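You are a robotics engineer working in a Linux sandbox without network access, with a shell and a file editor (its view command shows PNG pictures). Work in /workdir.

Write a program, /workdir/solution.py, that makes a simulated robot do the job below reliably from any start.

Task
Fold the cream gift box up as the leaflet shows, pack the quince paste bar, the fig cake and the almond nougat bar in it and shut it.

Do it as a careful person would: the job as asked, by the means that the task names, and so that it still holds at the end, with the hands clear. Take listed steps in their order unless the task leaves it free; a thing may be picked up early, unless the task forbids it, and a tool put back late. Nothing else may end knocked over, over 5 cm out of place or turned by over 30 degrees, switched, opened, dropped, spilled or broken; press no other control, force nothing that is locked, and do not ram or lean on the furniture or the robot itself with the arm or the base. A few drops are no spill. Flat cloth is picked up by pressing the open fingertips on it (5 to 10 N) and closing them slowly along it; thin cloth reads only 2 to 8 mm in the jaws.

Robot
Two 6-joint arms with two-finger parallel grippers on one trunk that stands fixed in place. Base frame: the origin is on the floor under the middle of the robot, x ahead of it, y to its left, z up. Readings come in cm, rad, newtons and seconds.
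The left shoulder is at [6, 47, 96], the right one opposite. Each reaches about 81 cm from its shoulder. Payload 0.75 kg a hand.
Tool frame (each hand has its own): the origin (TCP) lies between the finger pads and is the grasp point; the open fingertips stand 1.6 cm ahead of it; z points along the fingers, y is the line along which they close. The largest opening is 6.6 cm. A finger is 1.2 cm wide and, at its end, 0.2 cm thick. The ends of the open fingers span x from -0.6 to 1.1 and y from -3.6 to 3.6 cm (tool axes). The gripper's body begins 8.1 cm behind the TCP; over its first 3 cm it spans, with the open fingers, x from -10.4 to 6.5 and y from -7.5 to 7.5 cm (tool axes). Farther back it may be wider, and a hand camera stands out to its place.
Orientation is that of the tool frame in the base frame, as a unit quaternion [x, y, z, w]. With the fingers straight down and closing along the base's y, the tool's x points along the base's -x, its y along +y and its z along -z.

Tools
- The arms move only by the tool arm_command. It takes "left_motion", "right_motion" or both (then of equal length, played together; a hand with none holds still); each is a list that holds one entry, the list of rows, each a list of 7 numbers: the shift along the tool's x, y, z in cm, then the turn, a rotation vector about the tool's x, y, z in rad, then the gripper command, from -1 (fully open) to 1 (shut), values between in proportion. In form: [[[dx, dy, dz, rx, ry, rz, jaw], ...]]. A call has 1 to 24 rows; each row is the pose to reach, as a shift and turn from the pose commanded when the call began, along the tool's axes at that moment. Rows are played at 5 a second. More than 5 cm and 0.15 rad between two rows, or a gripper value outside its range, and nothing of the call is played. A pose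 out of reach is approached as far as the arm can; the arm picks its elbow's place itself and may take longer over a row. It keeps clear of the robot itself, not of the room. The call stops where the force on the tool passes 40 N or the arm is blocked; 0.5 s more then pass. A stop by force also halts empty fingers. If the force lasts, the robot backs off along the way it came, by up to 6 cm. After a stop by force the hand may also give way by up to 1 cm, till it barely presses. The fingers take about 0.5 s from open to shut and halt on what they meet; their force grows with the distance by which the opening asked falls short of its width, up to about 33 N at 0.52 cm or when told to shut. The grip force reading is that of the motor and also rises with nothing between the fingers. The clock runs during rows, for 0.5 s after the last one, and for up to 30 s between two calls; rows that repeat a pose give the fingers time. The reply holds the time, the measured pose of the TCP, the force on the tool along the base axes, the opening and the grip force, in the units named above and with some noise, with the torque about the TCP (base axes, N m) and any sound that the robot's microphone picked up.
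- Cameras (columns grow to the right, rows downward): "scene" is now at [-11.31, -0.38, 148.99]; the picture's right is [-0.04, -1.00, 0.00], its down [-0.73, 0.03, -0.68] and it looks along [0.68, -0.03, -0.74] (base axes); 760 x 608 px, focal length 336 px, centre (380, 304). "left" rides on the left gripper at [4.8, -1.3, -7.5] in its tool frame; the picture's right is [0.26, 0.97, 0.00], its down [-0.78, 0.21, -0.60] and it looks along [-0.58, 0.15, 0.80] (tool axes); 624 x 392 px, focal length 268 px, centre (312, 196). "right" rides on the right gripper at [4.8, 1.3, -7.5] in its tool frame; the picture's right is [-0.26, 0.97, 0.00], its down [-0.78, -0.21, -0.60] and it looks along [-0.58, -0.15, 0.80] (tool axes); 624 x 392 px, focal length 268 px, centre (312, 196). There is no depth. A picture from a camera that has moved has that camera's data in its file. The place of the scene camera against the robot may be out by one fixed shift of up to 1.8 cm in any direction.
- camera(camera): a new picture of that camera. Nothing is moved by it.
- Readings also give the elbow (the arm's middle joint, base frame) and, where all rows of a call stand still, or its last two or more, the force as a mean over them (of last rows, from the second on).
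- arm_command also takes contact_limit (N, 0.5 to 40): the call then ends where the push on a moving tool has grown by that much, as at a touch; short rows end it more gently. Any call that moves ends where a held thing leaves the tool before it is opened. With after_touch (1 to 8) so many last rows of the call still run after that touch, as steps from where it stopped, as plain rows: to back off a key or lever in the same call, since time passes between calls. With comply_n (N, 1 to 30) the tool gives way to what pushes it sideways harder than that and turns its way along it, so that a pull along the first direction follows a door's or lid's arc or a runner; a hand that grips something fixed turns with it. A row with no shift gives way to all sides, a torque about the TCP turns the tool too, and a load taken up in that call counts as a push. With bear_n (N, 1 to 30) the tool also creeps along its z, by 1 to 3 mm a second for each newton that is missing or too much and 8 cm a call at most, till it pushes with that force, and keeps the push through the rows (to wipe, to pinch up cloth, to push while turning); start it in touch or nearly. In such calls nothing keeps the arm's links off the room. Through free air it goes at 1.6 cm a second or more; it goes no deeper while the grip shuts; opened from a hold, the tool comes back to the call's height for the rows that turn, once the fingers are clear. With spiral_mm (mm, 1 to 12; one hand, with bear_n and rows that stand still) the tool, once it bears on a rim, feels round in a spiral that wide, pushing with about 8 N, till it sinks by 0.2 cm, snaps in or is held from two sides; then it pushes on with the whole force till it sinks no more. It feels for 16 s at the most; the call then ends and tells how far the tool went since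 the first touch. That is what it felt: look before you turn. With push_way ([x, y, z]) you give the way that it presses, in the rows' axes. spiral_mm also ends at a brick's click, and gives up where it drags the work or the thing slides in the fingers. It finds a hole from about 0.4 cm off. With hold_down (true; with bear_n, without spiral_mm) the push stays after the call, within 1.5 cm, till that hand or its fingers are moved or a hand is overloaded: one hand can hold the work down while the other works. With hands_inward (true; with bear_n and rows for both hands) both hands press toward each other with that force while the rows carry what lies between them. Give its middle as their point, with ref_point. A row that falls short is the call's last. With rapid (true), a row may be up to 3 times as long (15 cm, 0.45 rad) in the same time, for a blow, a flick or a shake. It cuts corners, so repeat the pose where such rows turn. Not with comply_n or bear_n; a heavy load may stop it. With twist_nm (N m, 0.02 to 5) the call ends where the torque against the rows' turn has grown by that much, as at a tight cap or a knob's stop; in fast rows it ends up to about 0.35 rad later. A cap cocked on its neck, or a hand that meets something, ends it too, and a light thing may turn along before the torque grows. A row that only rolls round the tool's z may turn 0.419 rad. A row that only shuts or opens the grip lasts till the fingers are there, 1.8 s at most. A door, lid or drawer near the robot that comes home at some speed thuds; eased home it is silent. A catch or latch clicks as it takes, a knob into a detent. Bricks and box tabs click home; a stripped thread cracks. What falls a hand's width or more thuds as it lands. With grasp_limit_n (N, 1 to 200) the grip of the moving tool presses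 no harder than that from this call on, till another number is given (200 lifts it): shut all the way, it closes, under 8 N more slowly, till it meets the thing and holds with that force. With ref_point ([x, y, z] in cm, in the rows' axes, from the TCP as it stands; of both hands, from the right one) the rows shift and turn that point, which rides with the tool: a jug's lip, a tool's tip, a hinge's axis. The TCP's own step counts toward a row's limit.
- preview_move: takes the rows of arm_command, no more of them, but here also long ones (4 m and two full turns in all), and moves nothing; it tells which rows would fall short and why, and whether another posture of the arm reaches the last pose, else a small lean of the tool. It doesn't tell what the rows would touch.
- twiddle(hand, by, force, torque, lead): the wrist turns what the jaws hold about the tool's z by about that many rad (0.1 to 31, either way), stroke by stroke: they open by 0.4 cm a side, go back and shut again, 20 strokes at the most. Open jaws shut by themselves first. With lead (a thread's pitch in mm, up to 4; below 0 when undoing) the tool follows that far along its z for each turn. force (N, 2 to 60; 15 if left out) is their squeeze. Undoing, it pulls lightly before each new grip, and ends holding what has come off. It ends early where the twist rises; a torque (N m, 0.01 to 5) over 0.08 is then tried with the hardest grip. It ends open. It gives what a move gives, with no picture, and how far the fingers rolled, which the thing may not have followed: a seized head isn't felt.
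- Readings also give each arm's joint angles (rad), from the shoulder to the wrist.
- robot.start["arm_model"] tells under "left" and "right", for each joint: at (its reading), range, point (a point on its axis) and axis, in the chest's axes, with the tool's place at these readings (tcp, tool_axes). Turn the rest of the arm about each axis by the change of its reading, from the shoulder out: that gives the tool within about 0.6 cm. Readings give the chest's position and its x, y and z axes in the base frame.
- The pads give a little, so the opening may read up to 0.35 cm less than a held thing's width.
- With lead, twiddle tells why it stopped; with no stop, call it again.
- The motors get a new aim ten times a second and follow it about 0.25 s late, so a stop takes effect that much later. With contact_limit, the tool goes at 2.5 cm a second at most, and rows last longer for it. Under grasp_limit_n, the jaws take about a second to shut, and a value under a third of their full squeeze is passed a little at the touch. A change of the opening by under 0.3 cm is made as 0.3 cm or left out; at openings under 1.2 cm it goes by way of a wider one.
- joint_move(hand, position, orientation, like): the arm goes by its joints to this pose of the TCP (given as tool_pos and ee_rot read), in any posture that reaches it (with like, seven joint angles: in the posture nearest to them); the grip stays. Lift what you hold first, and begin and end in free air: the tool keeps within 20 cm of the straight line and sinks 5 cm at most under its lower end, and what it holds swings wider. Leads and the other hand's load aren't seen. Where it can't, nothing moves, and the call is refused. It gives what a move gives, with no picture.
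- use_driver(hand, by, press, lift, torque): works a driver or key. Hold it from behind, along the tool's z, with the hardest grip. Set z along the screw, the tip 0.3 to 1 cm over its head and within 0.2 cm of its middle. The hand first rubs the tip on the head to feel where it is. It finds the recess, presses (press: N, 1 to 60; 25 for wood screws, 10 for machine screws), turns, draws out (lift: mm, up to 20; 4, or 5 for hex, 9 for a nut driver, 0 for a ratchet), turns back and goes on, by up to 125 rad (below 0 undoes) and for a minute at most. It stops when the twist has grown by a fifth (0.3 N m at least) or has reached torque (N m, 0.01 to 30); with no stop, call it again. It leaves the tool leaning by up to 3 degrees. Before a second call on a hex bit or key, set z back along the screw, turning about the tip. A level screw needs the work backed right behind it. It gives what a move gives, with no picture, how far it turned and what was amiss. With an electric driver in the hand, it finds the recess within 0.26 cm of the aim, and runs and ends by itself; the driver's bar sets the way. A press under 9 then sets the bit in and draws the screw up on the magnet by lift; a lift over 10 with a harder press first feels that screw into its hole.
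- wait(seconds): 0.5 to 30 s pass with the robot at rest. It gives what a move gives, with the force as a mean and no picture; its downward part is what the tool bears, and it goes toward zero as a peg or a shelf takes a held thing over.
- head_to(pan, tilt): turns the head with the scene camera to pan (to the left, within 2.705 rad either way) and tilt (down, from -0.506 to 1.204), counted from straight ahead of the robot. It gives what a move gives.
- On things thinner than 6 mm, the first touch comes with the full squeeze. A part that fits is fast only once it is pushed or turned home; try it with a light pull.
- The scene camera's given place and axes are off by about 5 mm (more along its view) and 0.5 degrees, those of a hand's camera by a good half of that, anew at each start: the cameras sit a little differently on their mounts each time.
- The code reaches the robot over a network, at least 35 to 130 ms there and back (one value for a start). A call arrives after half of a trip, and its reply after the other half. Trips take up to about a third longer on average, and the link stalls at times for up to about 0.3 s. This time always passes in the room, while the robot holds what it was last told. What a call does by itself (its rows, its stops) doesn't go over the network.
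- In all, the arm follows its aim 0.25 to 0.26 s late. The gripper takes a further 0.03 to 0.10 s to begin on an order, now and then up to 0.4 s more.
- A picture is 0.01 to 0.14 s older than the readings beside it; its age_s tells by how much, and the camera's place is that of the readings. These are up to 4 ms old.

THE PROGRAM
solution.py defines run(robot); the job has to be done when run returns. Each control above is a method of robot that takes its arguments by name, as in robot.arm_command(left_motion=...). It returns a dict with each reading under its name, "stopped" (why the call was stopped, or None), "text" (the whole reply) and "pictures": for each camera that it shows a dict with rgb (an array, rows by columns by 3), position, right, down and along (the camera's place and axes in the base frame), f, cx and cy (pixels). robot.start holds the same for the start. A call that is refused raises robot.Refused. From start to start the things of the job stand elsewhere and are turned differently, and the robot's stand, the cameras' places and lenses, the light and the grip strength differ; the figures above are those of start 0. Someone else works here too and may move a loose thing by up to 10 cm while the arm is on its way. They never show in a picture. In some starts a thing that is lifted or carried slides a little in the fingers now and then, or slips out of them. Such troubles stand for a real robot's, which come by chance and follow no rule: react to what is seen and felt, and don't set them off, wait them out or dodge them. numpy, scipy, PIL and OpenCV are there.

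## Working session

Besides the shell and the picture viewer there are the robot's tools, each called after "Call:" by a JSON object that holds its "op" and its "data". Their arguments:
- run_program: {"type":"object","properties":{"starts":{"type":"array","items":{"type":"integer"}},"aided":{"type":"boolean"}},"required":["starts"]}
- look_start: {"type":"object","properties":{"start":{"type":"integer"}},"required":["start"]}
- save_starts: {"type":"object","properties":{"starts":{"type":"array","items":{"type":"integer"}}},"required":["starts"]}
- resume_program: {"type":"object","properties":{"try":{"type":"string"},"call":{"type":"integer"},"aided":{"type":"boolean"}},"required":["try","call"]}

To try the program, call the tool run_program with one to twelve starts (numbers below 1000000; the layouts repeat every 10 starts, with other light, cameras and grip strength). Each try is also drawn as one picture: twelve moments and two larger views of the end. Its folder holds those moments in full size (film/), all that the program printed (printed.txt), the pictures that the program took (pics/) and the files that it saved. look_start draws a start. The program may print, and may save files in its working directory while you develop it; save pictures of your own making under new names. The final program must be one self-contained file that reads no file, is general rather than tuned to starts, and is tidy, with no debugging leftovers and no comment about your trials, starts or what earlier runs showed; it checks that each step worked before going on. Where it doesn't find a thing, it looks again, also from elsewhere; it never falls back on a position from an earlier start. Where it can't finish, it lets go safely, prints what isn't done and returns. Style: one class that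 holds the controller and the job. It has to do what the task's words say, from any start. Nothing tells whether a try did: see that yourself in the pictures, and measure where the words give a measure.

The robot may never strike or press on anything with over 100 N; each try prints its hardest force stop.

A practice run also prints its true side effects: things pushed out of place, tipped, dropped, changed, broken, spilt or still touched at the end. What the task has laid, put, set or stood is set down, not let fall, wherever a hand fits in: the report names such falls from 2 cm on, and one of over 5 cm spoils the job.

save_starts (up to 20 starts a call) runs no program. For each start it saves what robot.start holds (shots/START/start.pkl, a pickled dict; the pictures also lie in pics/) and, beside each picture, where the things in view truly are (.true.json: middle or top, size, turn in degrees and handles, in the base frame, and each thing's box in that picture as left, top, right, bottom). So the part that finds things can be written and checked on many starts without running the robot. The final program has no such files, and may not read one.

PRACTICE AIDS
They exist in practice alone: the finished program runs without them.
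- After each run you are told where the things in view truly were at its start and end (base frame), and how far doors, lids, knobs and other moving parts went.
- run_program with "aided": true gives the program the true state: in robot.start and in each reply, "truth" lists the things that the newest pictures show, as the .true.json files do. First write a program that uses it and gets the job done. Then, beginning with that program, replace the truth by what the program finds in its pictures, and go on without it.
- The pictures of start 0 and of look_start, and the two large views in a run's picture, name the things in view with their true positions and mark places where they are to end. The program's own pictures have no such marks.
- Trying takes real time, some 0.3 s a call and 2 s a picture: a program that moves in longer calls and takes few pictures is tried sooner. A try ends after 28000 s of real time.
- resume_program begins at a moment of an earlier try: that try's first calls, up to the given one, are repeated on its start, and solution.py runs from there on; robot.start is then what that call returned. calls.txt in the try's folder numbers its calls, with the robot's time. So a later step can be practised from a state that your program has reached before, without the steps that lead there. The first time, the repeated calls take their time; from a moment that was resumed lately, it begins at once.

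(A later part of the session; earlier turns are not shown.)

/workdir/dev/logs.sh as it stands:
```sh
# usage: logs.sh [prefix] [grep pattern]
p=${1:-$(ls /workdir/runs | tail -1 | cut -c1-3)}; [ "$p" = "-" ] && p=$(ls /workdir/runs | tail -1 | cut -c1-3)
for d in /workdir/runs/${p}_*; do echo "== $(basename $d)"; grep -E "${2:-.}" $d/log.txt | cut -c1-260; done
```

Call:
{"op": "run_program", "data": {"starts": [10,11,12,13,14,15], "aided": true}}

```text
start 10: the program ran to its end; ended at 138 s after 108 calls; force stops 0; side effects: none; picture: runs/075_start10/film.png
truly, at the start (base frame, cm): cream gift box middle [48.4, -1.8, 74.1], turned 120.0 degrees; quince paste bar middle [40.0, 30.3, 75.0], turned 85.0 degrees; cream gift box inside top [48.1, -2.0, 74.3], turned 120.0 degrees; fig cake middle [51.2, 41.6, 75.0], turned -37.0 degrees; almond nougat bar middle [66.9, -39.6, 75.0], turned 100.0 degrees; cream gift box lid middle [34.1, -10.3, 74.1], turned to -0.0 degrees (shut 90.0, open 0.0); cream gift box back wall middle [41.2, -6.1, 74.1], turned to -0.0 degrees (shut 90.0, open 0.0); cream gift box right lid wing middle [28.3, -0.7, 74.1], turned to 0.0 degrees (shut 90.0, open 0.0); cream gift box tuck flap middle [27.3, -14.2, 74.1], turned to -0.0 degrees (shut 90.0, open 0.0); cream gift box right back ear middle [35.0, 4.8, 74.1], turned to 0.0 degrees (shut 90.0, open 0.0); cream gift box left lid wing middle [39.6, -19.9, 74.1], turned to 0.0 degrees (shut 90.0, open 0.0); cream gift box left back ear middle [47.6, -16.8, 74.1], turned to 0.0 degrees (shut 90.0, open 0.0); cream gift box right outer wall middle [41.9, 9.4, 74.1], turned to 0.0 degrees (shut 90.0, open 0.0); cream gift box right inner wall middle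 [38.9, 14.5, 74.1], turned to 0.0 degrees (shut 90.0, open 0.0); cream gift box right wall top middle [40.3, 11.9, 74.1], turned to 0.0 degrees (shut 90.0, open 0.0); cream gift box left outer wall middle [55.0, -13.1, 74.1], turned to -0.0 degrees (shut 90.0, open 0.0)
truly, at the end (base frame, cm): cream gift box middle [48.4, -1.8, 74.1], turned 120.0 degrees; quince paste bar middle [39.9, 45.8, 75.0], turned 49.0 degrees; cream gift box inside top [48.1, -2.0, 74.3], turned 120.0 degrees; fig cake middle [50.8, 45.9, 75.0], turned 49.0 degrees; almond nougat bar middle [66.7, -39.7, 75.0], turned 100.0 degrees
truly, parts that move: cream gift box lid turns from 90 (shut) to 0 (open) degrees: -0 at the start, -0 to -0 on the way, -0 at the end; cream gift box back wall turns from 90 (shut) to 0 (open) degrees: -0 at the start, -0 to -0 on the way, -0 at the end; cream gift box right lid wing turns from 90 (shut) to 0 (open) degrees: 0 at the start, 0 to 0 on the way, 0 at the end; cream gift box tuck flap turns from 90 (shut) to 0 (open) degrees: -0 at the start, -0 to -0 on the way, -0 at the end; cream gift box right back ear turns from 90 (shut) to 0 (open) degrees: 0 at the start, 0 to 0 on the way, 0 at the end; cream gift box left lid wing turns from 90 (shut) to 0 (open) degrees: 0 at the start, 0 to 0 on the way, 0 at the end; cream gift box left back ear turns from 90 (shut) to 0 (open) degrees: 0 at the start, 0 to 0 on the way, 0 at the end; cream gift box right outer wall turns from 90 (shut) to 0 (open) degrees: 0 at the start, 0 to 0 on the way, 0 at the end

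start 11: the program ran to its end; ended at 715 s after 500 calls; force stops 0; side effects: none; picture: runs/075_start11/film.png
truly, at the start (base frame, cm): cream gift box middle [47.6, -7.7, 74.1], turned 72.0 degrees; quince paste bar middle [32.7, 29.9, 75.0], turned -76.0 degrees; cream gift box inside top [47.2, -7.6, 74.3], turned 72.0 degrees; fig cake middle [44.8, 33.4, 75.0], turned -57.0 degrees; almond nougat bar middle [34.9, -42.9, 75.0], turned -22.0 degrees; cream gift box right lid wing middle [35.0, 8.0, 74.1], turned to 0.0 degrees (shut 90.0, open 0.0); cream gift box right back ear middle [43.5, 6.8, 74.1], turned to 0.0 degrees (shut 90.0, open 0.0); cream gift box left lid wing middle [28.2, -13.2, 74.1], turned to 0.0 degrees (shut 90.0, open 0.0); cream gift box left back ear middle [35.9, -17.1, 74.1], turned to 0.0 degrees (shut 90.0, open 0.0); cream gift box lid middle [31.7, -2.6, 74.1], turned to -0.0 degrees (shut 90.0, open 0.0); cream gift box tuck flap middle [24.2, -0.2, 74.1], turned to -0.0 degrees (shut 90.0, open 0.0); cream gift box back wall middle [39.6, -5.1, 74.1], turned to -0.0 degrees (shut 90.0, open 0.0); cream gift box left outer wall middle [43.6, -20.1, 74.1], turned to -0.0 degrees (shut 90.0, open 0.0); cream gift box left wall top middle [42.7, -22.9, 74.1], turned to 0.0 degrees (shut 90.0, open 0.0); cream gift box right wall top middle [52.4, 7.6, 74.1], turned to 0.0 degrees (shut 90.0, open 0.0); cream gift box right outer wall middle [51.5, 4.7, 74.1], turned to -0.0 degrees (shut 90.0, open 0.0)
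truly, at the end (base frame, cm): cream gift box middle [30.3, -18.2, 74.1], turned -32.0 degrees; quince paste bar middle [34.2, 45.7, 75.0], turned -130.0 degrees; cream gift box inside top [30.5, -17.8, 74.3], turned -32.0 degrees; fig cake middle [45.4, 45.8, 75.0], turned -130.0 degrees; almond nougat bar middle [34.6, -46.2, 75.0], turned -51.0 degrees; cream gift box left lid wing middle [23.8, -7.8, 85.2], turned to 16.6 degrees (shut 90.0, open 0.0); cream gift box right inner wall middle [44.3, -27.0, 80.0], turned to -9.8 degrees (shut 90.0, open 0.0); cream gift box right wall top middle [42.3, -25.8, 78.2], turned to 0.2 degrees (shut 90.0, open 0.0); cream gift box right lid wing middle [42.8, -19.2, 85.2], turned to 0.2 degrees (shut 90.0, open 0.0); cream gift box left wall top middle [21.8, -12.8, 79.5], turned to 80.3 degrees (shut 90.0, open 0.0); cream gift box left back ear middle [23.6, -10.0, 76.8], turned to 89.5 degrees (shut 90.0, open 0.0); cream gift box right outer wall middle [40.6, -24.7, 76.1], turned to 46.1 degrees (shut 90.0, open 0.0); cream gift box right front ear middle [37.1, -26.3, 76.7], turned to 86.5 degrees (shut 90.0, open 0.0); cream gift box left outer wall middle [21.5, -12.6, 76.8], turned to 89.5 degrees (shut 90.0, open 0.0); cream gift box left inner wall middle [22.1, -13.0, 77.0], turned to 98.8 degrees (shut 90.0, open 0.0); cream gift box right back ear middle [40.7, -20.8, 76.8], turned to 84.2 degrees (shut 90.0, open 0.0)
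truly, parts that move: cream gift box right lid wing turns from 90 (shut) to 0 (open) degrees: 0 at the start, 0 to 0.2 on the way, 0.2 at the end; cream gift box right back ear turns from 90 (shut) to 0 (open) degrees: 0 at the start, -12.5 to 153.3 on the way, 84.2 at the end; cream gift box left lid wing turns from 90 (shut) to 0 (open) degrees: 0 at the start, 0 to 35.7 on the way, 16.6 at the end; cream gift box left back ear turns from 90 (shut) to 0 (open) degrees: 0 at the start, -2.5 to 153.4 on the way, 89.5 at the end; cream gift box lid turns from 90 (shut) to 0 (open) degrees: -0 at the start, -0 to 15.9 on the way, 3.1 at the end; cream gift box tuck flap turns from 90 (shut) to 0 (open) degrees: -0 at the start, -0.2 to 0.1 on the way, -0 at the end; cream gift box back wall turns from 90 (shut) to 0 (open) degrees: -0 at the start, -0 to 91.4 on the way, 87.9 at the end; cream gift box left outer wall turns from 90 (shut) to 0 (open) degrees: -0 at the start, -0 to 90.6 on the way, 89.5 at the end

start 12: the program ran to its end; ended at 1019 s after 704 calls; force stops 0; side effects: none; picture: runs/075_start12/film.png
truly, at the start (base frame, cm): cream gift box middle [36.6, -7.9, 74.1], turned -44.0 degrees; quince paste bar middle [27.1, 31.3, 75.0], turned 73.0 degrees; cream gift box inside top [36.8, -7.6, 74.3], turned -44.0 degrees; fig cake middle [53.3, 30.1, 75.0], turned 14.0 degrees; almond nougat bar middle [26.2, -26.9, 75.0], turned -43.0 degrees; cream gift box right outer wall middle [45.9, -16.9, 74.1], turned to -0.0 degrees (shut 90.0, open 0.0); cream gift box right front ear middle [39.8, -22.5, 74.1], turned to -0.0 degrees (shut 90.0, open 0.0); cream gift box front wall middle [30.7, -13.9, 74.1], turned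 to 0.0 degrees (shut 90.0, open 0.0); cream gift box right wall top middle [48.0, -19.0, 74.1], turned to 0.0 degrees (shut 90.0, open 0.0); cream gift box right inner wall middle [50.1, -21.1, 74.1], turned to 0.0 degrees (shut 90.0, open 0.0); cream gift box right back ear middle [51.3, -10.7, 74.1], turned to 0.0 degrees (shut 90.0, open 0.0); cream gift box back wall middle [42.4, -1.8, 74.1], turned to -0.0 degrees (shut 90.0, open 0.0); cream gift box left front ear middle [21.8, -5.1, 74.1], turned to -0.0 degrees (shut 90.0, open 0.0); cream gift box left outer wall middle [27.2, 1.2, 74.1], turned to -0.0 degrees (shut 90.0, open 0.0); cream gift box right lid wing middle [56.2, -3.6, 74.1], turned to 0.0 degrees (shut 90.0, open 0.0); cream gift box lid middle [48.2, 4.1, 74.1], turned to -0.0 degrees (shut 90.0, open 0.0)
truly, at the end (base frame, cm): cream gift box left wall top middle [36.4, 11.8, 79.5], turned to 80.7 degrees (shut 90.0, open 0.0); cream gift box left outer wall middle [36.4, 12.1, 76.8], turned to 89.5 degrees (shut 90.0, open 0.0); cream gift box left inner wall middle [36.4, 11.4, 77.0], turned to 98.4 degrees (shut 90.0, open 0.0); cream gift box right wall top middle [36.8, -8.3, 79.5], turned to 80.5 degrees (shut 90.0, open 0.0); cream gift box right outer wall middle [36.8, -8.6, 76.8], turned to 89.6 degrees (shut 90.0, open 0.0); cream gift box right inner wall middle [36.8, -7.9, 77.0], turned to 98.6 degrees (shut 90.0, open 0.0)
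truly, parts that move: cream gift box right outer wall turns from 90 (shut) to 0 (open) degrees: -0 at the start, -0.1 to 90.5 on the way, 89.6 at the end; cream gift box right front ear turns from 90 (shut) to 0 (open) degrees: -0 at the start, -2.2 to 155 on the way, 89.5 at the end; cream gift box front wall turns from 90 (shut) to 0 (open) degrees: 0 at the start, 0 to 137.5 on the way, 89.1 at the end; cream gift box right wall top turns from 90 (shut) to 0 (open) degrees: 0 at the start, -15.5 to 98.4 on the way, 80.5 at the end; cream gift box right inner wall turns from 90 (shut) to 0 (open) degrees: 0 at the start, -33.7 to 110.6 on the way, 98.6 at the end; cream gift box right back ear turns from 90 (shut) to 0 (open) degrees: 0 at the start, -12.5 to 152.7 on the way, 89.5 at the end; cream gift box back wall turns from 90 (shut) to 0 (open) degrees: -0 at the start, -0 to 91.5 on the way, 91.3 at the end; cream gift box left front ear turns from 90 (shut) to 0 (open) degrees: -0 at the start, -2.6 to 155 on the way, 89.5 at the end

start 13: the program ran to its end; ended at 766 s after 530 calls; force stops 3, the hardest at 42 N; side effects: none; picture: runs/075_start13/film.png
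truly, at the start (base frame, cm): cream gift box middle [30.9, 16.6, 74.1], turned -117.0 degrees; quince paste bar middle [55.2, 33.1, 75.0], turned -3.0 degrees; cream gift box inside top [31.3, 16.5, 74.3], turned -117.0 degrees; fig cake middle [33.7, 40.4, 75.0], turned 36.0 degrees; almond nougat bar middle [23.1, -28.1, 75.0], turned 67.0 degrees; cream gift box right outer wall middle [25.0, 5.0, 74.1], turned to -0.0 degrees (shut 90.0, open 0.0); cream gift box right back ear middle [32.6, 1.7, 74.1], turned to 0.0 degrees (shut 90.0, open 0.0); cream gift box right wall top middle [23.7, 2.4, 74.1], turned to 0.0 degrees (shut 90.0, open 0.0); cream gift box right inner wall middle [22.4, -0.2, 74.1], turned to 0.0 degrees (shut 90.0, open 0.0); cream gift box right lid wing middle [40.9, -0.9, 74.1], turned to 0.0 degrees (shut 90.0, open 0.0); cream gift box back wall middle [38.4, 12.8, 74.1], turned to -0.0 degrees (shut 90.0, open 0.0); cream gift box front wall middle [23.4, 20.4, 74.1], turned to 0.0 degrees (shut 90.0, open 0.0); cream gift box lid middle [45.8, 9.1, 74.1], turned to -0.0 degrees (shut 90.0, open 0.0); cream gift box left inner wall middle [39.4, 33.5, 74.1], turned to 0.0 degrees (shut 90.0, open 0.0); cream gift box left wall top middle [38.1, 30.9, 74.1], turned to 0.0 degrees (shut 90.0, open 0.0); cream gift box left outer wall middle [36.8, 28.2, 74.1], turned to -0.0 degrees (shut 90.0, open 0.0)
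truly, at the end (base frame, cm): cream gift box middle [36.3, -0.8, 74.1], turned -89.0 degrees; quince paste bar middle [55.3, 45.6, 75.0], turned 50.0 degrees; cream gift box inside top [36.7, -0.8, 74.3], turned -89.0 degrees; fig cake middle [34.4, 45.9, 75.0], turned 50.0 degrees; almond nougat bar middle [33.2, -45.6, 75.0], turned -50.0 degrees; cream gift box right inner wall middle [36.5, -19.5, 76.2], turned to -0.0 degrees (shut 90.0, open 0.0); cream gift box left wall top middle [36.1, 12.7, 78.8], turned to 22.6 degrees (shut 90.0, open 0.0); cream gift box left inner wall middle [36.2, 10.6, 80.6], turned to 69.3 degrees (shut 90.0, open 0.0); cream gift box right wall top middle [36.4, -16.6, 75.5], turned to 0.1 degrees (shut 90.0, open 0.0); cream gift box right lid wing middle [45.6, -11.8, 84.6], turned to 0.0 degrees (shut 90.0, open 0.0); cream gift box right front ear middle [31.7, -12.0, 77.3], turned to 61.0 degrees (shut 90.0, open 0.0); cream gift box left lid wing middle [44.9, 10.4, 84.8], turned to 14.3 degrees (shut 90.0, open 0.0); cream gift box right back ear middle [41.3, -12.5, 77.1], turned to 46.3 degrees (shut 90.0, open 0.0); cream gift box right outer wall middle [36.4, -13.7, 74.8], turned to 13.7 degrees (shut 90.0, open 0.0); cream gift box left outer wall middle [36.2, 11.1, 76.3], turned to 54.8 degrees (shut 90.0, open 0.0); cream gift box left front ear middle [31.7, 9.7, 77.4], turned to 78.5 degrees (shut 90.0, open 0.0)
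truly, parts that move: cream gift box right outer wall turns from 90 (shut) to 0 (open) degrees: -0 at the start, -0.1 to 88 on the way, 13.7 at the end; cream gift box right back ear turns from 90 (shut) to 0 (open) degrees: 0 at the start, -12.9 to 152.3 on the way, 46.3 at the end; cream gift box right wall top turns from 90 (shut) to 0 (open) degrees: 0 at the start, -1.1 to 6.9 on the way, 0.1 at the end; cream gift box right inner wall turns from 90 (shut) to 0 (open) degrees: 0 at the start, -0.8 to 5.8 on the way, -0 at the end; cream gift box right lid wing turns from 90 (shut) to 0 (open) degrees: 0 at the start, 0 to 0 on the way, 0 at the end; cream gift box back wall turns from 90 (shut) to 0 (open) degrees: -0 at the start, -0 to 81.5 on the way, 69.1 at the end; cream gift box front wall turns from 90 (shut) to 0 (open) degrees: 0 at the start, 0 to 137.3 on the way, 70.9 at the end; cream gift box lid turns from 90 (shut) to 0 (open) degrees: -0 at the start, -0 to 16.8 on the way, 2.7 at the end

start 14: the program ran to its end; ended at 750 s after 504 calls; force stops 1, the hardest at 40 N; side effects: none; picture: runs/075_start14/film.png
truly, at the start (base frame, cm): cream gift box middle [41.7, 4.0, 74.1], turned 58.0 degrees; quince paste bar middle [36.4, 33.8, 75.0], turned -92.0 degrees; cream gift box inside top [41.4, 4.2, 74.3], turned 58.0 degrees; fig cake middle [47.3, 35.9, 75.0], turned 32.0 degrees; almond nougat bar middle [36.7, -27.5, 75.0], turned 77.0 degrees; cream gift box left wall top middle [33.2, -9.5, 74.1], turned to 0.0 degrees (shut 90.0, open 0.0); cream gift box left outer wall middle [34.8, -7.0, 74.1], turned to -0.0 degrees (shut 90.0, open 0.0); cream gift box left inner wall middle [31.6, -12.0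, 74.1], turned to 0.0 degrees (shut 90.0, open 0.0); cream gift box left front ear middle [42.0, -11.0, 74.1], turned to -0.0 degrees (shut 90.0, open 0.0); cream gift box left back ear middle [28.1, -2.1, 74.1], turned to 0.0 degrees (shut 90.0, open 0.0); cream gift box right lid wing middle [33.5, 22.4, 74.1], turned to 0.0 degrees (shut 90.0, open 0.0); cream gift box front wall middle [48.8, -0.4, 74.1], turned to 0.0 degrees (shut 90.0, open 0.0); cream gift box back wall middle [34.6, 8.5, 74.1], turned to -0.0 degrees (shut 90.0, open 0.0); cream gift box right back ear middle [41.4, 19.0, 74.1], turned to 0.0 degrees (shut 90.0, open 0.0); cream gift box left lid wing middle [21.6, 3.6, 74.1], turned to 0.0 degrees (shut 90.0, open 0.0); cream gift box right inner wall middle [51.8, 20.0, 74.1], turned to 0.0 degrees (shut 90.0, open 0.0)
truly, at the end (base frame, cm): cream gift box middle [36.3, 0.2, 74.1], turned -93.0 degrees; quince paste bar middle [36.1, 45.9, 75.0], turned -129.0 degrees; cream gift box inside top [36.7, 0.2, 74.3], turned -93.0 degrees; fig cake middle [47.2, 46.3, 75.0], turned 51.0 degrees; almond nougat bar middle [36.7, -45.9, 75.0], turned 131.0 degrees; cream gift box right lid wing middle [41.5, -11.2, 85.2], turned to 1.4 degrees (shut 90.0, open 0.0); cream gift box left lid wing middle [42.3, 10.9, 85.2], turned to 15.8 degrees (shut 90.0, open 0.0); cream gift box left wall top middle [36.8, 10.2, 79.5], turned to 80.5 degrees (shut 90.0, open 0.0); cream gift box right wall top middle [35.4, -15.0, 75.2], turned to 154.8 degrees (shut 90.0, open 0.0); cream gift box left front ear middle [33.6, 10.4, 76.6], turned to 89.5 degrees (shut 90.0, open 0.0); cream gift box left outer wall middle [36.8, 10.5, 76.8], turned to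 89.5 degrees (shut 90.0, open 0.0); cream gift box right outer wall middle [35.5, -12.7, 74.7], turned to 11.0 degrees (shut 90.0, open 0.0); cream gift box right inner wall middle [35.6, -12.1, 75.0], turned to 21.5 degrees (shut 90.0, open 0.0); cream gift box left inner wall middle [36.8, 9.8, 77.0], turned to 98.6 degrees (shut 90.0, open 0.0); cream gift box left back ear middle [40.1, 10.0, 76.7], turned to 89.5 degrees (shut 90.0, open 0.0); cream gift box right front ear middle [32.2, -8.2, 76.6], turned to 122.4 degrees (shut 90.0, open 0.0)
truly, parts that move: cream gift box left wall top turns from 90 (shut) to 0 (open) degrees: 0 at the start, -0.1 to 93.6 on the way, 80.5 at the end; cream gift box left outer wall turns from 90 (shut) to 0 (open) degrees: -0 at the start, -0 to 90.6 on the way, 89.5 at the end; cream gift box left inner wall turns from 90 (shut) to 0 (open) degrees: 0 at the start, 0 to 111 on the way, 98.6 at the end; cream gift box left front ear turns from 90 (shut) to 0 (open) degrees: -0 at the start, -2.7 to 157.7 on the way, 89.5 at the end; cream gift box left back ear turns from 90 (shut) to 0 (open) degrees: 0 at the start, -3 to 153.6 on the way, 89.5 at the end; cream gift box right lid wing turns from 90 (shut) to 0 (open) degrees: 0 at the start, 0 to 1.5 on the way, 1.4 at the end; cream gift box front wall turns from 90 (shut) to 0 (open) degrees: 0 at the start, 0 to 137.5 on the way, 91.3 at the end; cream gift box back wall turns from 90 (shut) to 0 (open) degrees: -0 at the start, -0 to 90.9 on the way, 88.8 at the end

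start 15: the program ran to its end; ended at 799 s after 555 calls; force stops 1, the hardest at 40 N; side effects: gift right inner is still touched; picture: runs/075_start15/film.png
truly, at the start (base frame, cm): cream gift box middle [48.5, 5.8, 74.1], turned 57.0 degrees; quince paste bar middle [44.3, 40.0, 75.0], turned -64.0 degrees; cream gift box inside top [48.2, 6.0, 74.3], turned 57.0 degrees; fig cake middle [32.2, 31.6, 75.0], turned 17.0 degrees; almond nougat bar middle [43.9, -26.6, 75.0], turned 55.0 degrees; cream gift box left inner wall middle [38.2, -10.0, 74.1], turned to 0.0 degrees (shut 90.0, open 0.0); cream gift box left wall top middle [39.8, -7.6, 74.1], turned to 0.0 degrees (shut 90.0, open 0.0); cream gift box left outer wall middle [41.5, -5.1, 74.1], turned to -0.0 degrees (shut 90.0, open 0.0); cream gift box left back ear middle [34.8, -0.2, 74.1], turned to 0.0 degrees (shut 90.0, open 0.0); cream gift box right lid wing middle [40.5, 24.3, 74.1], turned to 0.0 degrees (shut 90.0, open 0.0); cream gift box left front ear middle [48.7, -9.2, 74.1], turned to -0.0 degrees (shut 90.0, open 0.0); cream gift box left lid wing middle [28.4, 5.6, 74.1], turned to 0.0 degrees (shut 90.0, open 0.0); cream gift box right back ear middle [48.4, 20.8, 74.1], turned to 0.0 degrees (shut 90.0, open 0.0); cream gift box back wall middle [41.5, 10.4, 74.1], turned to -0.0 degrees (shut 90.0, open 0.0); cream gift box right inner wall middle [58.8, 21.7, 74.1], turned to 0.0 degrees (shut 90.0, open 0.0); cream gift box right wall top middle [57.3, 19.2, 74.1], turned to 0.0 degrees (shut 90.0, open 0.0)
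truly, at the end (base frame, cm): cream gift box middle [31.5, -9.9, 76.8], turned -53.0 degrees; quince paste bar middle [44.2, 45.5, 75.0], turned -130.0 degrees; cream gift box inside top [31.8, -9.7, 76.9], turned -53.0 degrees; fig cake middle [56.3, 45.6, 75.0], turned 50.0 degrees; almond nougat bar middle [43.0, -46.2, 75.0], turned 130.0 degrees; cream gift box right inner wall middle [38.9, -19.8, 87.6], turned to 8.3 degrees (shut 90.0, open 0.0); cream gift box right wall top middle [38.6, -19.4, 84.7], turned to 3.0 degrees (shut 90.0, open 0.0); cream gift box right front ear middle [34.4, -19.2, 81.7], turned to 87.5 degrees (shut 90.0, open 0.0); cream gift box right outer wall middle [38.0, -18.7, 81.9], turned to 55.8 degrees (shut 90.0, open 0.0); cream gift box right lid wing middle [41.0, -12.8, 90.3], turned to 0.9 degrees (shut 90.0, open 0.0); cream gift box right back ear middle [39.6, -15.3, 81.9], turned to 85.6 degrees (shut 90.0, open 0.0); cream gift box front wall middle [26.5, -12.9, 79.3], turned to 90.5 degrees (shut 90.0, open 0.0); cream gift box lid middle [34.6, -4.2, 87.3], turned to 2.3 degrees (shut 90.0, open 0.0); cream gift box left lid wing middle [27.7, 4.1, 84.6], turned to 15.2 degrees (shut 90.0, open 0.0); cream gift box back wall middle [35.7, -5.9, 79.3], turned to 87.7 degrees (shut 90.0, open 0.0); cream gift box tuck flap middle [33.4, -2.6, 94.9], turned to -0.1 degrees (shut 90.0, open 0.0)
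truly, parts that move: cream gift box left inner wall turns from 90 (shut) to 0 (open) degrees: 0 at the start, 0 to 110.4 on the way, 98.5 at the end; cream gift box left wall top turns from 90 (shut) to 0 (open) degrees: 0 at the start, -0.1 to 95.2 on the way, 80.6 at the end; cream gift box left outer wall turns from 90 (shut) to 0 (open) degrees: -0 at the start, -0.1 to 90.6 on the way, 89.5 at the end; cream gift box left back ear turns from 90 (shut) to 0 (open) degrees: 0 at the start, -3.3 to 153.5 on the way, 89.5 at the end; cream gift box right lid wing turns from 90 (shut) to 0 (open) degrees: 0 at the start, 0 to 0.9 on the way, 0.9 at the end; cream gift box left front ear turns from 90 (shut) to 0 (open) degrees: -0 at the start, -2.1 to 157.2 on the way, 89.5 at the end; cream gift box left lid wing turns from 90 (shut) to 0 (open) degrees: 0 at the start, 0 to 35.2 on the way, 15.2 at the end; cream gift box right back ear turns from 90 (shut) to 0 (open) degrees: 0 at the start, -13.4 to 153.4 on the way, 85.6 at the end
```

```bash
cd /workdir && sh dev/logs.sh - 'PRINT|FAILED|Failure|MOVED|END|MARK|TEXT' | cut -c1-200 | grep -v -E 'MARK (surveyed|cleared|laying|raising_front_wall$|folding_front_wall$|raising_back_wall$|folding_back_wall$|folding_left_ears$)'
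```

```text
== 075_start10
#53 73s PRINT laying out the work: a move was refused: row 2 steps farther than a row can; nothing moved
#71 94s PRINT laying out the work: the right arm is too short
#89 113s PRINT laying out the work: the right arm is too short
#107 133s PRINT laying out the work: the right arm is too short
#108 138s FAILED Traceback (most recent call last):
    b.do_job(); b.note('END','lid','tuck','left wing','right wing')
    raise Failure(f"{goal} did not work")
<run_path>.Failure: laying out the work did not work
== 075_start11
#261 403s MARK folding_right_ears
#287 442s MARK raising_left_side
#313 478s MARK raising_right_side
   #358 TEXT ['heard: click, click']
#369 548s MARK latching_left_side
#398 582s PRINT latching the right side: the right side has not rolled over its ears
   #399 TEXT ["right hand out of reach, approached as far as the arm can: row 1 (row 1: the arm can't take that pose from this posture; short by 0.0 cm and 0.105 rad)"]
#405 591s MARK latching_right_side_failed
#446 638s PRINT latching the right side: the right side has not rolled over its ears
#453 649s MARK latching_right_side_failed+
#482 685s PRINT latching the right side: the right side has not rolled over its ears
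#489 696s MARK latching_right_side_failed++
#493 705s TRUE MOVED bare 0.38 [30.3, -18.2, 74.1] -32.0 0 {'front': 90, 'right front ear': 86, 'lid': 3, 'right back ear': 84, 'right outer': 46, 'right inner': -10, 'back': 88, 'left top': 80}
#493 705s PRINT latching the right side: the box has moved
#500 715s MARK latching_right_side_failed+++
#500 715s FAILED File "solution.py", line 1534, in fold_up
    raise Failure(f"{goal} did not work")
<run_path>.Failure: latching the right side did not work
== 075_start12
   #221 TEXT ["left hand out of reach, approached as far as the arm can: row 4 (row 4: the arm would meet the robot's body; short by 0.9 cm and 0.035 rad)"]
#221 322s PRINT folding the left ears: an arm was stopped on its way
#228 330s MARK folding_left_ears_failed
#290 430s MARK folding_right_ears
#316 470s MARK raising_left_side
#342 506s MARK raising_right_side
   #386 TEXT ['heard: click, click']
#397 574s MARK latching_left_side
#426 609s PRINT latching the right side: the right side has not rolled over its ears
#433 621s MARK latching_right_side_failed
#462 658s PRINT latching the right side: the right side has not rolled over its ears
#469 674s MARK latching_right_side_failed+
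#473 684s TRUE MOVED bare 0.26 [30.1, -16.1, 74.1] -34.0 0 {'right front ear': 87, 'front': 90, 'lid': 2, 'right outer': 45, 'right back ear': 84, 'right inner': -3, 'back': 88, 'left top': 81}
#473 684s PRINT latching the right side: the box has moved
#480 694s MARK latching_right_side_failed++
   #527 TEXT ['heard: click, click']
#539 770s MARK latching_right_side
#602 879s MARK packing
#672 971s MARK half
#700 1014s MARK shutting
#704 1018s    END lid:? tuck:? Lwing:103 Rwing:100 box [36.6, 1.7, 74.1] -89.0 F [2 5 1] [-2  5  0]
== 075_start13
   #58 TEXT ['stopped in row 7 (right hand): the held thing left the tool; the commanded pose is now the measured one']
#278 404s MARK folding_right_ears
#304 444s MARK raising_left_side
#330 481s MARK raising_right_side
#370 532s PRINT latching the left side: the left side has not rolled over its ears
#377 542s MARK latching_left_side_failed
#446 642s MARK latching_left_side_failed+
#481 693s PRINT latching the left side: the left side has not rolled over its ears
#488 703s MARK latching_left_side_failed++
   #517 TEXT ['stopped in row 9 (left hand): the held thing left the tool; the commanded pose is now the measured one']
   #519 TEXT ['stopped in row 14 (left hand): the force on the tool passed its limit at 40 N (the readings are from after the stop); the commanded pose is now the measured one']
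   #521 TEXT ['stopped in row 15 (left hand): the force on the tool passed its limit at 40 N (the readings are from after the stop); the commanded pose is now the measured one']
   #522 TEXT ['stopped in row 4 (left hand): the force on the tool passed its limit at 42 N (the readings are from after the stop); the commanded pose is now the measured one']
#523 756s PRINT latching the left side: the left side has not rolled over its ears
#530 766s MARK latching_left_side_failed+++
#530 766s FAILED  File "solution.py", line 1534, in fold_up
    raise Failure(f"{goal} did not work")
<run_path>.Failure: latching the left side did not work
== 075_start14
#276 429s MARK folding_right_ears
#302 469s MARK raising_left_side
#328 506s MARK raising_right_side
   #373 TEXT ['heard: click, click']
#384 578s MARK latching_left_side
#413 614s PRINT latching the right side: the right side has not rolled over its ears
#420 625s MARK latching_right_side_failed
   #435 TEXT ['stopped in row 2 (right hand): the arm was blocked; the commanded pose is now the measured one']
#435 648s PRINT latching the right side: the right hand was stopped
#442 659s MARK latching_right_side_failed+
#466 693s PRINT latching the right side: the right side has not rolled over its ears
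#473 704s MARK latching_right_side_failed++
   #489 TEXT ['stopped in row 8 (right hand): the force on the tool passed its limit at 40 N (the readings are from after the stop); the commanded pose is now the measured one']
#497 739s PRINT latching the right side: the right side has not rolled over its ears
#504 749s MARK latching_right_side_failed+++
#504 749s FAILED File "solution.py", line 1534, in fold_up
    raise Failure(f"{goal} did not work")
<run_path>.Failure: latching the right side did not work
== 075_start15
#279 440s MARK folding_right_ears
#305 479s MARK raising_left_side
#331 516s MARK raising_right_side
   #376 TEXT ['heard: click, click']
#387 588s MARK latching_left_side
   #408 TEXT ['stopped in row 6 (right hand): the force on the tool passed its limit at 40 N (the readings are from after the stop); the commanded pose is now the measured one']
#416 622s PRINT latching the right side: the right side has not rolled over its ears
#423 632s MARK latching_right_side_failed
#452 669s PRINT latching the right side: the right side has not rolled over its ears
   #453 TEXT ["left hand out of reach, approached as far as the arm can: row 1 (row 1: the arm can't take that pose from this posture; short by 0.0 cm and 0.052 rad)"]
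#459 678s MARK latching_right_side_failed+
#500 727s PRINT latching the right side: the right side has not rolled over its ears
   #501 TEXT ["left hand out of reach, approached as far as the arm can: row 1 (row 1: the arm can't take that pose from this posture; short by 0.0 cm and 0.052 rad)"]
#507 737s MARK latching_right_side_failed++
   #542 TEXT ['stopped in row 4 (right hand): the held thing left the tool; the commanded pose is now the measured one']
#548 788s PRINT latching the right side: the right side has not rolled over its ears
#555 798s MARK latching_right_side_failed+++
#555 798s FAILED File "solution.py", line 1534, in fold_up
    raise Failure(f"{goal} did not work")
<run_path>.Failure: latching the right side did not work
```

```bash
cd /workdir && for s in 11 12 14 15; do echo == $s; awk '/MARK latching_left_side$/{f=1} f{print} /MARK latching_right_side/{if(f)exit}' runs/075_start$s/log.txt | cut -c1-190; done; echo; awk '/MARK latching_right_side_failed\+\+/{f=1} f{print} /MARK latching_right_side$/{if(f)exit}' runs/075_start12/log.txt | cut -c1-190
```

```text
== 11
#369 548s MARK latching_left_side
#374 555s    pinched 0.20 front:90 box [36.9, 0.2, 74.2] -88.0 tilt 1 F [-2 -1  3] [ 0 -1  1]
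#377 557s    held front:90 back:91 box [37.0, -0.3, 74.1] -91.0 F [-3 -1 18] [1 0 0]
#382 566s    upright [11.21 -1.53  5.66] Router:3 Rtop:-1 Rinner:0 front:91 back:~86 box [37.0, -0.3, 74.1] -91.0 F [-8 -4 20] [ 2 -3  3]
#389 572s    level [10.44 -1.46  3.89] 1.05 Router:3 Rtop:-1 Rinner:0 front:91 back:~88 box [37.1, -0.5, 74.2] -91.0 F [ 0  0 15] [0 2 3]
#391 574s    top [10.77 -1.78  1.89] Router:0 Rtop:0 Rinner:0 front:91 back:~86 box [37.0, -0.5, 74.1] -91.0 F [ 0  0 15] [12 -5 25]
#393 577s    turned [11.49 -1.7   3.9 ] Router:3 Rtop:0 Rinner:0 front:90 back:~86 box [36.7, -0.8, 74.2] -92.0 F [ 1  0 15] [ 7 -3  1]
#395 580s    astride Router:3 Rtop:0 Rinner:0 front:90 back:~86 box [37.6, 0.0, 74.1] -87.0 F [ 0 -1 16] [ 4  1 11]
#398 582s    squeezed 0.00 Router:3 Rtop:0 Rinner:0 front:91 back:~86 box [37.6, 0.0, 74.1] -87.0 F [ 0  0 17] [0 4 2]
#398 582s PRINT latching the right side: the right side has not rolled over its ears
   #399 TEXT ["right hand out of reach, approached as far as the arm can: row 1 (row 1: the arm can't take that pose from this posture; short by 0.0 cm and 0.105 rad)"]
#405 591s    INSPECT at [37.5  3. ] err [0.13 0.23] 0.5 front:90/? Rfe:89/34 back:88/? Rbe:89/77 Router:1/3 Rtop:15/0 Rinner:-14/0
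#405 591s MARK latching_right_side_failed
== 12
#397 574s MARK latching_left_side
#402 581s    pinched 0.16 front:88 box [36.9, 0.7, 74.2] -89.0 F [1 0 2] [ 3 -4  0]
#405 584s    held front:90 back:90 box [36.9, 0.4, 74.1] -91.0 F [-3 -3 16] [ 1 -3  0]
#410 593s    upright [11.27 -1.65  5.7 ] Router:4 Rtop:-1 Rinner:0 front:91 back:~86 box [37.0, 0.4, 74.1] -91.0 F [-2  0 18] [ 4 -4  3]
#417 598s    level [10.25 -1.64  3.81] 1.10 Router:6 Rtop:-1 Rinner:0 front:91 back:~84 box [36.9, 0.4, 74.2] -91.0 F [-4 -3 15] [0 0 2]
#419 600s    top [10.28 -2.12  2.05] Router:0 Rtop:0 Rinner:0 front:91 back:~84 box [36.9, 0.4, 74.1] -91.0 F [-2 -3 16] [ 8 -5 25]
#421 604s    turned [11.14 -1.91  3.93] Router:11 Rtop:0 Rinner:0 front:90 back:~84 box [36.5, -0.1, 74.1] -93.0 F [ 2 -1 14] [ 6 -4  1]
#423 607s    astride Router:11 Rtop:0 Rinner:0 front:91 back:~84 box [36.5, -0.1, 74.1] -93.0 F [ 0 -1 14] [-3  0  2]
#426 609s    squeezed 0.28 Router:11 Rtop:0 Rinner:0 front:91 back:~84 box [36.7, 0.1, 74.2] -92.0 F [ 0 -1 16] [-7  6  0]
#426 609s PRINT latching the right side: the right side has not rolled over its ears
#433 621s    INSPECT at [37.1 -0.1] err [ 0.5  -0.58] -0.5 front:90/? back:88/? Rbe:89/68 Router:8/11 Rtop:15/0 Rinner:-12/0
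#433 621s MARK latching_right_side_failed
== 14
#384 578s MARK latching_left_side
#389 585s    pinched 0.17 front:90 box [36.8, 0.8, 74.3] -87.0 tilt 1 F [-1 -1  6] [ 2 -2  0]
#392 588s    held front:90 back:91 box [36.8, 0.2, 74.1] -90.0 F [ 0  0 19] [ 1 -2  0]
#397 597s    upright [11.36 -1.78  5.57] Router:4 Rtop:-1 Rinner:-1 front:91 back:~85 box [36.8, 0.2, 74.1] -90.0 F [-11  -6  21] [ 3 -5  3]
#404 603s    level [10.33 -1.84  3.85] 1.14 Router:5 Rtop:-1 Rinner:-1 front:91 back:~85 box [36.9, 0.1, 74.2] -90.0 F [ 2  1 20] [ 1 -1  3]
#406 605s    top [10.29 -2.31  2.2 ] Router:0 Rtop:0 Rinner:0 front:91 back:~85 box [36.9, 0.1, 74.1] -90.0 F [ 2  0 21] [11 -7 28]
#408 608s    turned [11.25 -2.15  3.89] Router:10 Rtop:0 Rinner:0 front:90 back:~81 box [36.4, -0.5, 74.2] -92.0 F [ 5  0 16] [ 6 -3  1]
#410 611s    astride Router:10 Rtop:0 Rinner:0 front:90 back:~81 box [36.4, -0.4, 74.2] -92.0 F [ 4  1 17] [0 0 3]
#413 614s    squeezed 0.26 Router:10 Rtop:0 Rinner:0 front:91 back:~85 box [36.5, -0.3, 74.2] -91.0 F [ 3  0 17] [-8  5  0]
#413 614s PRINT latching the right side: the right side has not rolled over its ears
#420 625s    INSPECT at [36.8  0.1] err [ 0.52 -0.25] -0.6 front:90/? Rfe:89/80 back:88/? Rbe:89/65 Router:8/10 Rtop:15/0 Rinner:-15/0
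#420 625s MARK latching_right_side_failed
== 15
#387 588s MARK latching_left_side
#392 594s    pinched 0.19 front:90 box [37.4, 0.3, 74.3] -89.0 tilt 1 F [1 0 3] [ 3 -3  0]
#395 596s    held front:90 back:91 box [37.5, -0.2, 74.1] -90.0 F [-8 -5 19] [ 2 -2  0]
#400 606s    upright [10.98 -1.61  5.63] Router:3 Rtop:-1 Rinner:0 front:91 back:91 box [37.5, -0.2, 74.1] -90.0 F [-3 -1 20] [ 2 -4  4]
#407 611s    level [ 9.63 -0.92  5.37] 0.81 Router:3 Rtop:-1 Rinner:0 front:92 back:91 box [37.5, -0.3, 74.1] -90.0 F [ 1  0 15] [ 0  0 15]
   #408 TEXT ['stopped in row 6 (right hand): the force on the tool passed its limit at 40 N (the readings are from after the stop); the commanded pose is now the measured one']
#409 613s    top [ 8.96 -0.58  5.8 ] Router:4 Rtop:-1 Rinner:0 front:91 back:91 box [37.5, -0.3, 74.1] -90.0 F [-1 -1  0] [0 1 1]
#411 616s    turned [11.33 -2.24  3.39] Router:2 Rtop:-1 Rinner:0 front:91 back:91 box [37.5, -0.3, 74.2] -91.0 F [0 0 0] [ 5 -3  3]
#413 619s    astride Router:2 Rtop:-1 Rinner:0 front:91 back:91 box [37.5, -0.4, 74.2] -91.0 F [ 0 -1  0] [2 0 3]
#416 622s    squeezed 0.00 Router:2 Rtop:-1 Rinner:0 front:91 back:91 box [37.5, -0.4, 74.2] -91.0 F [ 0  0 -1] [-8  4 -5]
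#416 622s PRINT latching the right side: the right side has not rolled over its ears
#423 632s    INSPECT at [37.3 -0.3] err [-0.11  0.13] 0.3 front:90/? Rfe:89/32 back:88/? Rbe:89/67 Router:1/2 Rtop:15/-1 Rinner:-16/0
#423 632s MARK latching_right_side_failed

#480 694s MARK latching_right_side_failed++
#485 703s    pinched 0.20 front:90 box [30.0, -16.2, 74.1] -33.0 F [ 4 -5  0] [2 0 6]
#494 717s    INSPECT at [37.3  0.1] err [ 0.52 -0.55] -0.3 front:90/? back:88/? Router:29/45 Rtop:15/1 Rinner:13/-3
#499 724s    pinched 0.16 front:90 box [36.8, 0.6, 74.2] -89.0 F [0 0 3] [-3  5 -3]
#502 726s    held front:90 back:88 box [37.1, 0.5, 74.1] -90.0 F [-2 -2 18] [-3  4 -2]
#507 735s    upright [11.62 -1.58  5.62] Router:90 Rtop:5 Rinner:0 front:91 back:~86 box [37.1, 0.5, 74.1] -90.0 F [-4 -3 19] [ 4 -4  4]
#514 740s    level [10.06 -1.58  4.27] 0.62 Router:85 Rtop:70 Rinner:17 front:91 back:~84 box [37.2, 0.5, 74.1] -90.0 F [-2 -1 17] [ 0 -1  5]
#516 743s    top [ 9.75 -1.64  2.6 ] Router:88 Rtop:98 Rinner:36 front:91 back:~84 box [37.2, 0.5, 74.1] -90.0 F [-3 -1 17] [ 0  0 23]
#518 746s    turned [10.74 -1.88  4.26] Router:88 Rtop:98 Rinner:33 front:91 back:~86 box [37.1, 0.5, 74.1] -90.0 F [-1  0 18] [ 5 -3  4]
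#520 749s    astride Router:89 Rtop:98 Rinner:58 front:91 back:~84 box [37.1, 0.5, 74.1] -90.0 F [-2  0 18] [-2  0  3]
#523 752s    squeezed 0.88 Router:90 Rtop:69 Rinner:111 front:91 back:~84 box [37.2, 0.5, 74.2] -90.0 F [-1  0 18] [-7  3 -4]
#526 756s    gripped 0.92 [10.39 -1.67  2.12] Router:90 Rtop:71 Rinner:109 front:91 back:~84 box [37.1, 0.4, 74.2] -91.0 F [ 0  0 18] [-8  3 -9]
   #527 TEXT ['heard: click, click']
#528 757s    slid 0.92 [10.36 -1.77  1.58] Router:90 Rtop:80 Rinner:100 front:91 back:~86 box [37.1, 0.4, 74.1] -91.0 F [ 0  0 17] [0 0 8]
#531 760s    released Router:90 Rtop:80 Rinner:99 front:91 back:~87 box [37.1, 0.4, 74.2] -91.0 F [ 0  0 17] [ 0  0 -6]
#539 770s    INSPECT at [37.5 -0.1] err [ 0.46 -0.77] -0.6 front:90/? back:88/? Router:90/90
#539 770s MARK latching_right_side
```

```bash
cd /workdir && for s in 11 13; do echo == $s; awk '/MARK folding_right_ears$/{f=1} f{print} /MARK latching_left_side/{if(f)exit}' runs/075_start$s/log.txt | cut -c1-190; done; grep -B1 'MARK latching_left_side$' runs/075_start1[245]/log.txt | grep INSP | cut -c1-220
```

```text
== 11
#261 403s MARK folding_right_ears
#266 412s    pinched 0.20 front:75 box [35.1, -0.6, 74.5] -86.0 tilt 3 F [-2 -2  0] [-6  4 -6]
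#273 422s    under Louter:0 Ltop:0 Linner:0 front:70 box [36.8, -0.2, 76.1] -90.0 tilt 10 F [-2 -3  4] [-4  3 -4]
#275 424s    down Louter:5 Ltop:3 Linner:2 front:81 box [36.9, -0.5, 74.1] -91.0 F [-1 -3  2] [ 2 -2 12]
#277 428s    up Louter:88 Ltop:7 Linner:6 Lfe:89 Lbe:89 front:81 back:~60 box [36.9, -0.5, 74.1] -91.0 F [-5 -4  3] [ 1  1 17]
#287 442s    INSPECT at [37.2 -0.4] err [ 0.15 -0.02] 0.9 front:73/? back:62/? Lfe:86/79 Louter:41/40
#287 442s MARK raising_left_side
#292 449s    pinched 0.20 front:77 box [36.8, -0.3, 74.2] -91.0 F [6 4 0] [-1  1 -3]
#299 459s    under Router:1 Rtop:1 Rinner:0 front:72 box [37.0, 0.1, 75.7] -91.0 tilt 8 F [ 5  2 -4] [ 1 -3  4]
#301 461s    down Router:6 Rtop:3 Rinner:3 front:81 box [37.1, 0.2, 74.2] -90.0 F [-3 -1 16] [ 0 -3  3]
#303 465s    up Router:88 Rtop:7 Rinner:6 Rfe:89 Rbe:88 front:81 back:~62 box [37.1, 0.2, 74.2] -90.0 F [-6 -3 17] [ 4 -4  3]
#313 478s    INSPECT at [37.2  0.2] err [0.13 0.06] 0.1 front:73/? back:61/? Lfe:86/79 Router:42/40
#313 478s MARK raising_right_side
#318 485s    pinched 0.20 front:74 box [36.7, 0.0, 74.5] -90.0 tilt 4 F [ 1  0 -3] [-6  3 -5]
#321 488s    held front:91 back:64 box [36.8, -0.2, 74.1] -90.0 F [ 1  1 -3] [ 2 -2 13]
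#326 497s    upright [-11.35  -1.3    5.71] Louter:90 Ltop:10 Linner:6 front:91 back:~63 box [36.8, -0.2, 74.1] -90.0 F [-5 -4  4] [ 1  0 15]
#333 502s    level [-9.86 -1.38  4.72] 0.21 Louter:90 Ltop:52 Linner:14 front:92 back:~62 box [36.8, -0.2, 74.1] -90.0 F [ 0 -1 10] [ 1 -2 13]
#336 505s    let go front:81 back:64 Louter:90 Ltop:52 box [36.8, -0.2, 74.1] -90.0 F [-1 -1 11] [-1  0 -5]
#342 514s    touch front:~77 back:~63 Rfe:76 Rbe:78 box [36.8, -0.2, 74.1] -90.0 F [ 0  0 10] [ 2 -2 11]
#344 516s    pressed front:~81 back:~81 Rfe:76 Rbe:75 box [36.9, -0.2, 74.1] -89.0 F [0 1 6] [ 5 -7 18]
#346 519s    top [-9.81 -1.51  2.46] Louter:88 Ltop:92 Linner:43 front:~81 back:~85 box [36.9, -0.2, 74.1] -89.0 F [ 0  0 21] [ 5 -7 15]
#348 522s    turned [-10.71  -1.86   4.37] Louter:88 Ltop:92 Linner:38 front:~80 back:~87 box [36.9, -0.1, 74.1] -88.0 F [-4 -3  5] [ 4 -6 14]
#350 525s    astride Louter:89 Ltop:93 Linner:60 front:~80 back:~87 box [36.9, -0.1, 74.1] -88.0 F [ 0 -1  4] [ 3 -5 14]
#353 528s    squeezed 0.91 Louter:90 Ltop:69 Linner:111 front:~81 back:~85 box [37.1, -0.1, 74.2] -89.0 F [ 6  3 -4] [ 3 -4 13]
#356 532s    gripped 0.89 [-10.24  -1.3    2.57] Louter:90 Ltop:70 Linner:110 front:~80 back:~85 box [37.1, 0.0, 74.6] -89.0 tilt 2 F [ 4  2 -5] [ 2 -3 12]
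   #358 TEXT ['heard: click, click']
#359 537s    slid 0.91 [-10.4   -1.48   1.65] Louter:90 Ltop:80 Linner:100 front:~86 back:~86 box [37.0, 0.0, 74.1] -88.0 F [2 2 9] [ 4 -7 15]
#362 540s    released Louter:90 Ltop:80 Linner:99 front:~88 back:~85 box [37.1, 0.1, 74.2] -89.0 F [ 1  1 -5] [ 3 -5 13]
#369 548s    INSPECT at [37.4  0.2] err [0.07 0.05] 0.7 front:92/? Rfe:77/42 back:91/? Louter:89/90 Router:42/3
#369 548s MARK latching_left_side
== 13
#278 404s MARK folding_right_ears
#283 414s    pinched 0.17 front:75 box [36.5, 0.3, 74.4] -89.0 tilt 3 F [-2 -2  0] [-5  3 -6]
#290 424s    under Louter:0 Ltop:0 Linner:0 front:70 box [36.6, 0.1, 76.1] -89.0 tilt 10 F [-1 -5  3] [-4  1 -4]
#292 426s    down Louter:5 Ltop:3 Linner:2 front:81 box [36.6, 0.1, 74.1] -90.0 F [-1 -3  3] [0 0 9]
#294 430s    up Louter:88 Ltop:7 Linner:6 Lfe:89 Lbe:88 front:81 back:~63 box [36.6, 0.2, 74.1] -89.0 F [-4 -4  2] [ 3 -1 11]
#304 444s    INSPECT at [37.3 -0.2] err [ 0.47 -0.46] -0.7 front:72/? Rfe:89/79 back:64/? Louter:41/40
#304 444s MARK raising_left_side
#309 451s    pinched 0.20 front:74 box [36.3, 0.2, 74.7] -89.0 tilt 5 F [ 6  5 -5] [ 0  0 -3]
#316 461s    under Router:1 Rtop:1 Rinner:0 front:67 box [36.3, 0.6, 76.2] -90.0 tilt 12 F [ 5  4 -3] [ 1 -3  4]
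#318 463s    down Router:6 Rtop:3 Rinner:2 front:82 box [36.2, 0.8, 74.2] -89.0 F [-1 -1  8] [ 1 -3  3]
#320 467s    up Router:88 Rtop:7 Rinner:6 Rfe:89 Rbe:88 front:82 back:~63 box [36.2, 0.8, 74.1] -89.0 F [-1  0  7] [ 5 -5  2]
#330 481s    INSPECT at [37.  -0.1] err [ 0.52 -0.35] -0.5 front:72/? Rfe:89/79 back:64/? Router:41/40
#330 481s MARK raising_right_side
#335 488s    pinched 0.17 front:74 box [36.3, 0.3, 74.6] -90.0 tilt 4 F [ 0  0 -3] [-6  3 -5]
#338 491s    held front:91 back:65 box [36.5, 0.0, 74.1] -89.0 F [ 1  1 -3] [-2  0 13]
#343 500s    upright [-11.52  -1.52   5.42] Louter:90 Ltop:3 Linner:2 front:91 back:~61 box [36.5, 0.0, 74.1] -89.0 F [-4 -4  3] [ 3 -2 12]
#350 506s    level [-9.73 -1.66  4.61] 0.47 Louter:90 Ltop:52 Linner:16 front:91 back:~62 box [36.6, 0.0, 74.1] -90.0 F [ 0 -1 12] [ 0  0 14]
#353 509s    let go front:80 back:~62 Louter:89 Ltop:52 box [36.5, -0.1, 74.1] -90.0 F [ 0 -1 12] [-1  1 -5]
#359 518s    touch front:~75 back:~62 Rfe:79 Rbe:77 box [36.5, -0.1, 74.1] -90.0 F [ 1 -1 12] [ 1 -2 10]
#361 520s    pressed front:~74 back:67 Rfe:79 Rbe:69 box [36.5, -0.1, 74.1] -90.0 F [ 0  0 11] [ 5 -4 22]
#363 524s    top [-9.23 -1.6   3.54] Louter:94 Ltop:31 Linner:81 front:~71 back:~66 box [36.5, -0.1, 74.1] -90.0 F [ 0 -2 31] [ 7 -9 22]
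#365 527s    turned [-10.12  -1.51   5.23] Louter:93 Ltop:34 Linner:86 front:~70 back:~68 box [36.5, 0.0, 74.1] -90.0 F [-4 -3 15] [ 7 -6 18]
#367 530s    astride Louter:92 Ltop:28 Linner:99 front:~69 back:~70 box [36.6, 0.0, 74.1] -90.0 F [-1 -5 27] [ 6 -5 18]
#370 532s    squeezed 3.36 Louter:89 Ltop:23 Linner:110 front:~69 back:~70 box [36.6, 0.0, 74.1] -90.0 F [ 3 -1 15] [ 6 -5 17]
#370 532s PRINT latching the left side: the left side has not rolled over its ears
#377 542s    INSPECT at [36.1  1. ] err [ 0.49 -0.44] -0.8 front:71/? Rfe:89/61 back:71/? Lbe:89/77 Lfe:89/79 Louter:53/53 Router:41/27 Ltop:15/29 Linner:76/61
#377 542s MARK latching_left_side_failed
runs/075_start12/log.txt-#397 574s    INSPECT at [37.4  0.1] err [ 0.46 -0.64] -0.5 front:89/? Rfe:81/61 back:90/? Rbe:79/67 Louter:88/90 Router:41/4
runs/075_start14/log.txt-#384 578s    INSPECT at [37.5  0.4] err [ 0.37 -0.32] -1.4 front:93/? Rfe:75/61 back:89/? Rbe:81/65 Louter:88/90 Router:40/4
runs/075_start15/log.txt-#387 588s    INSPECT at [37.4  0.5] err [-0.2  0.2] -0.2 front:93/? Rfe:85/49 back:90/? Rbe:80/67 Louter:90/90 Router:41/3
```

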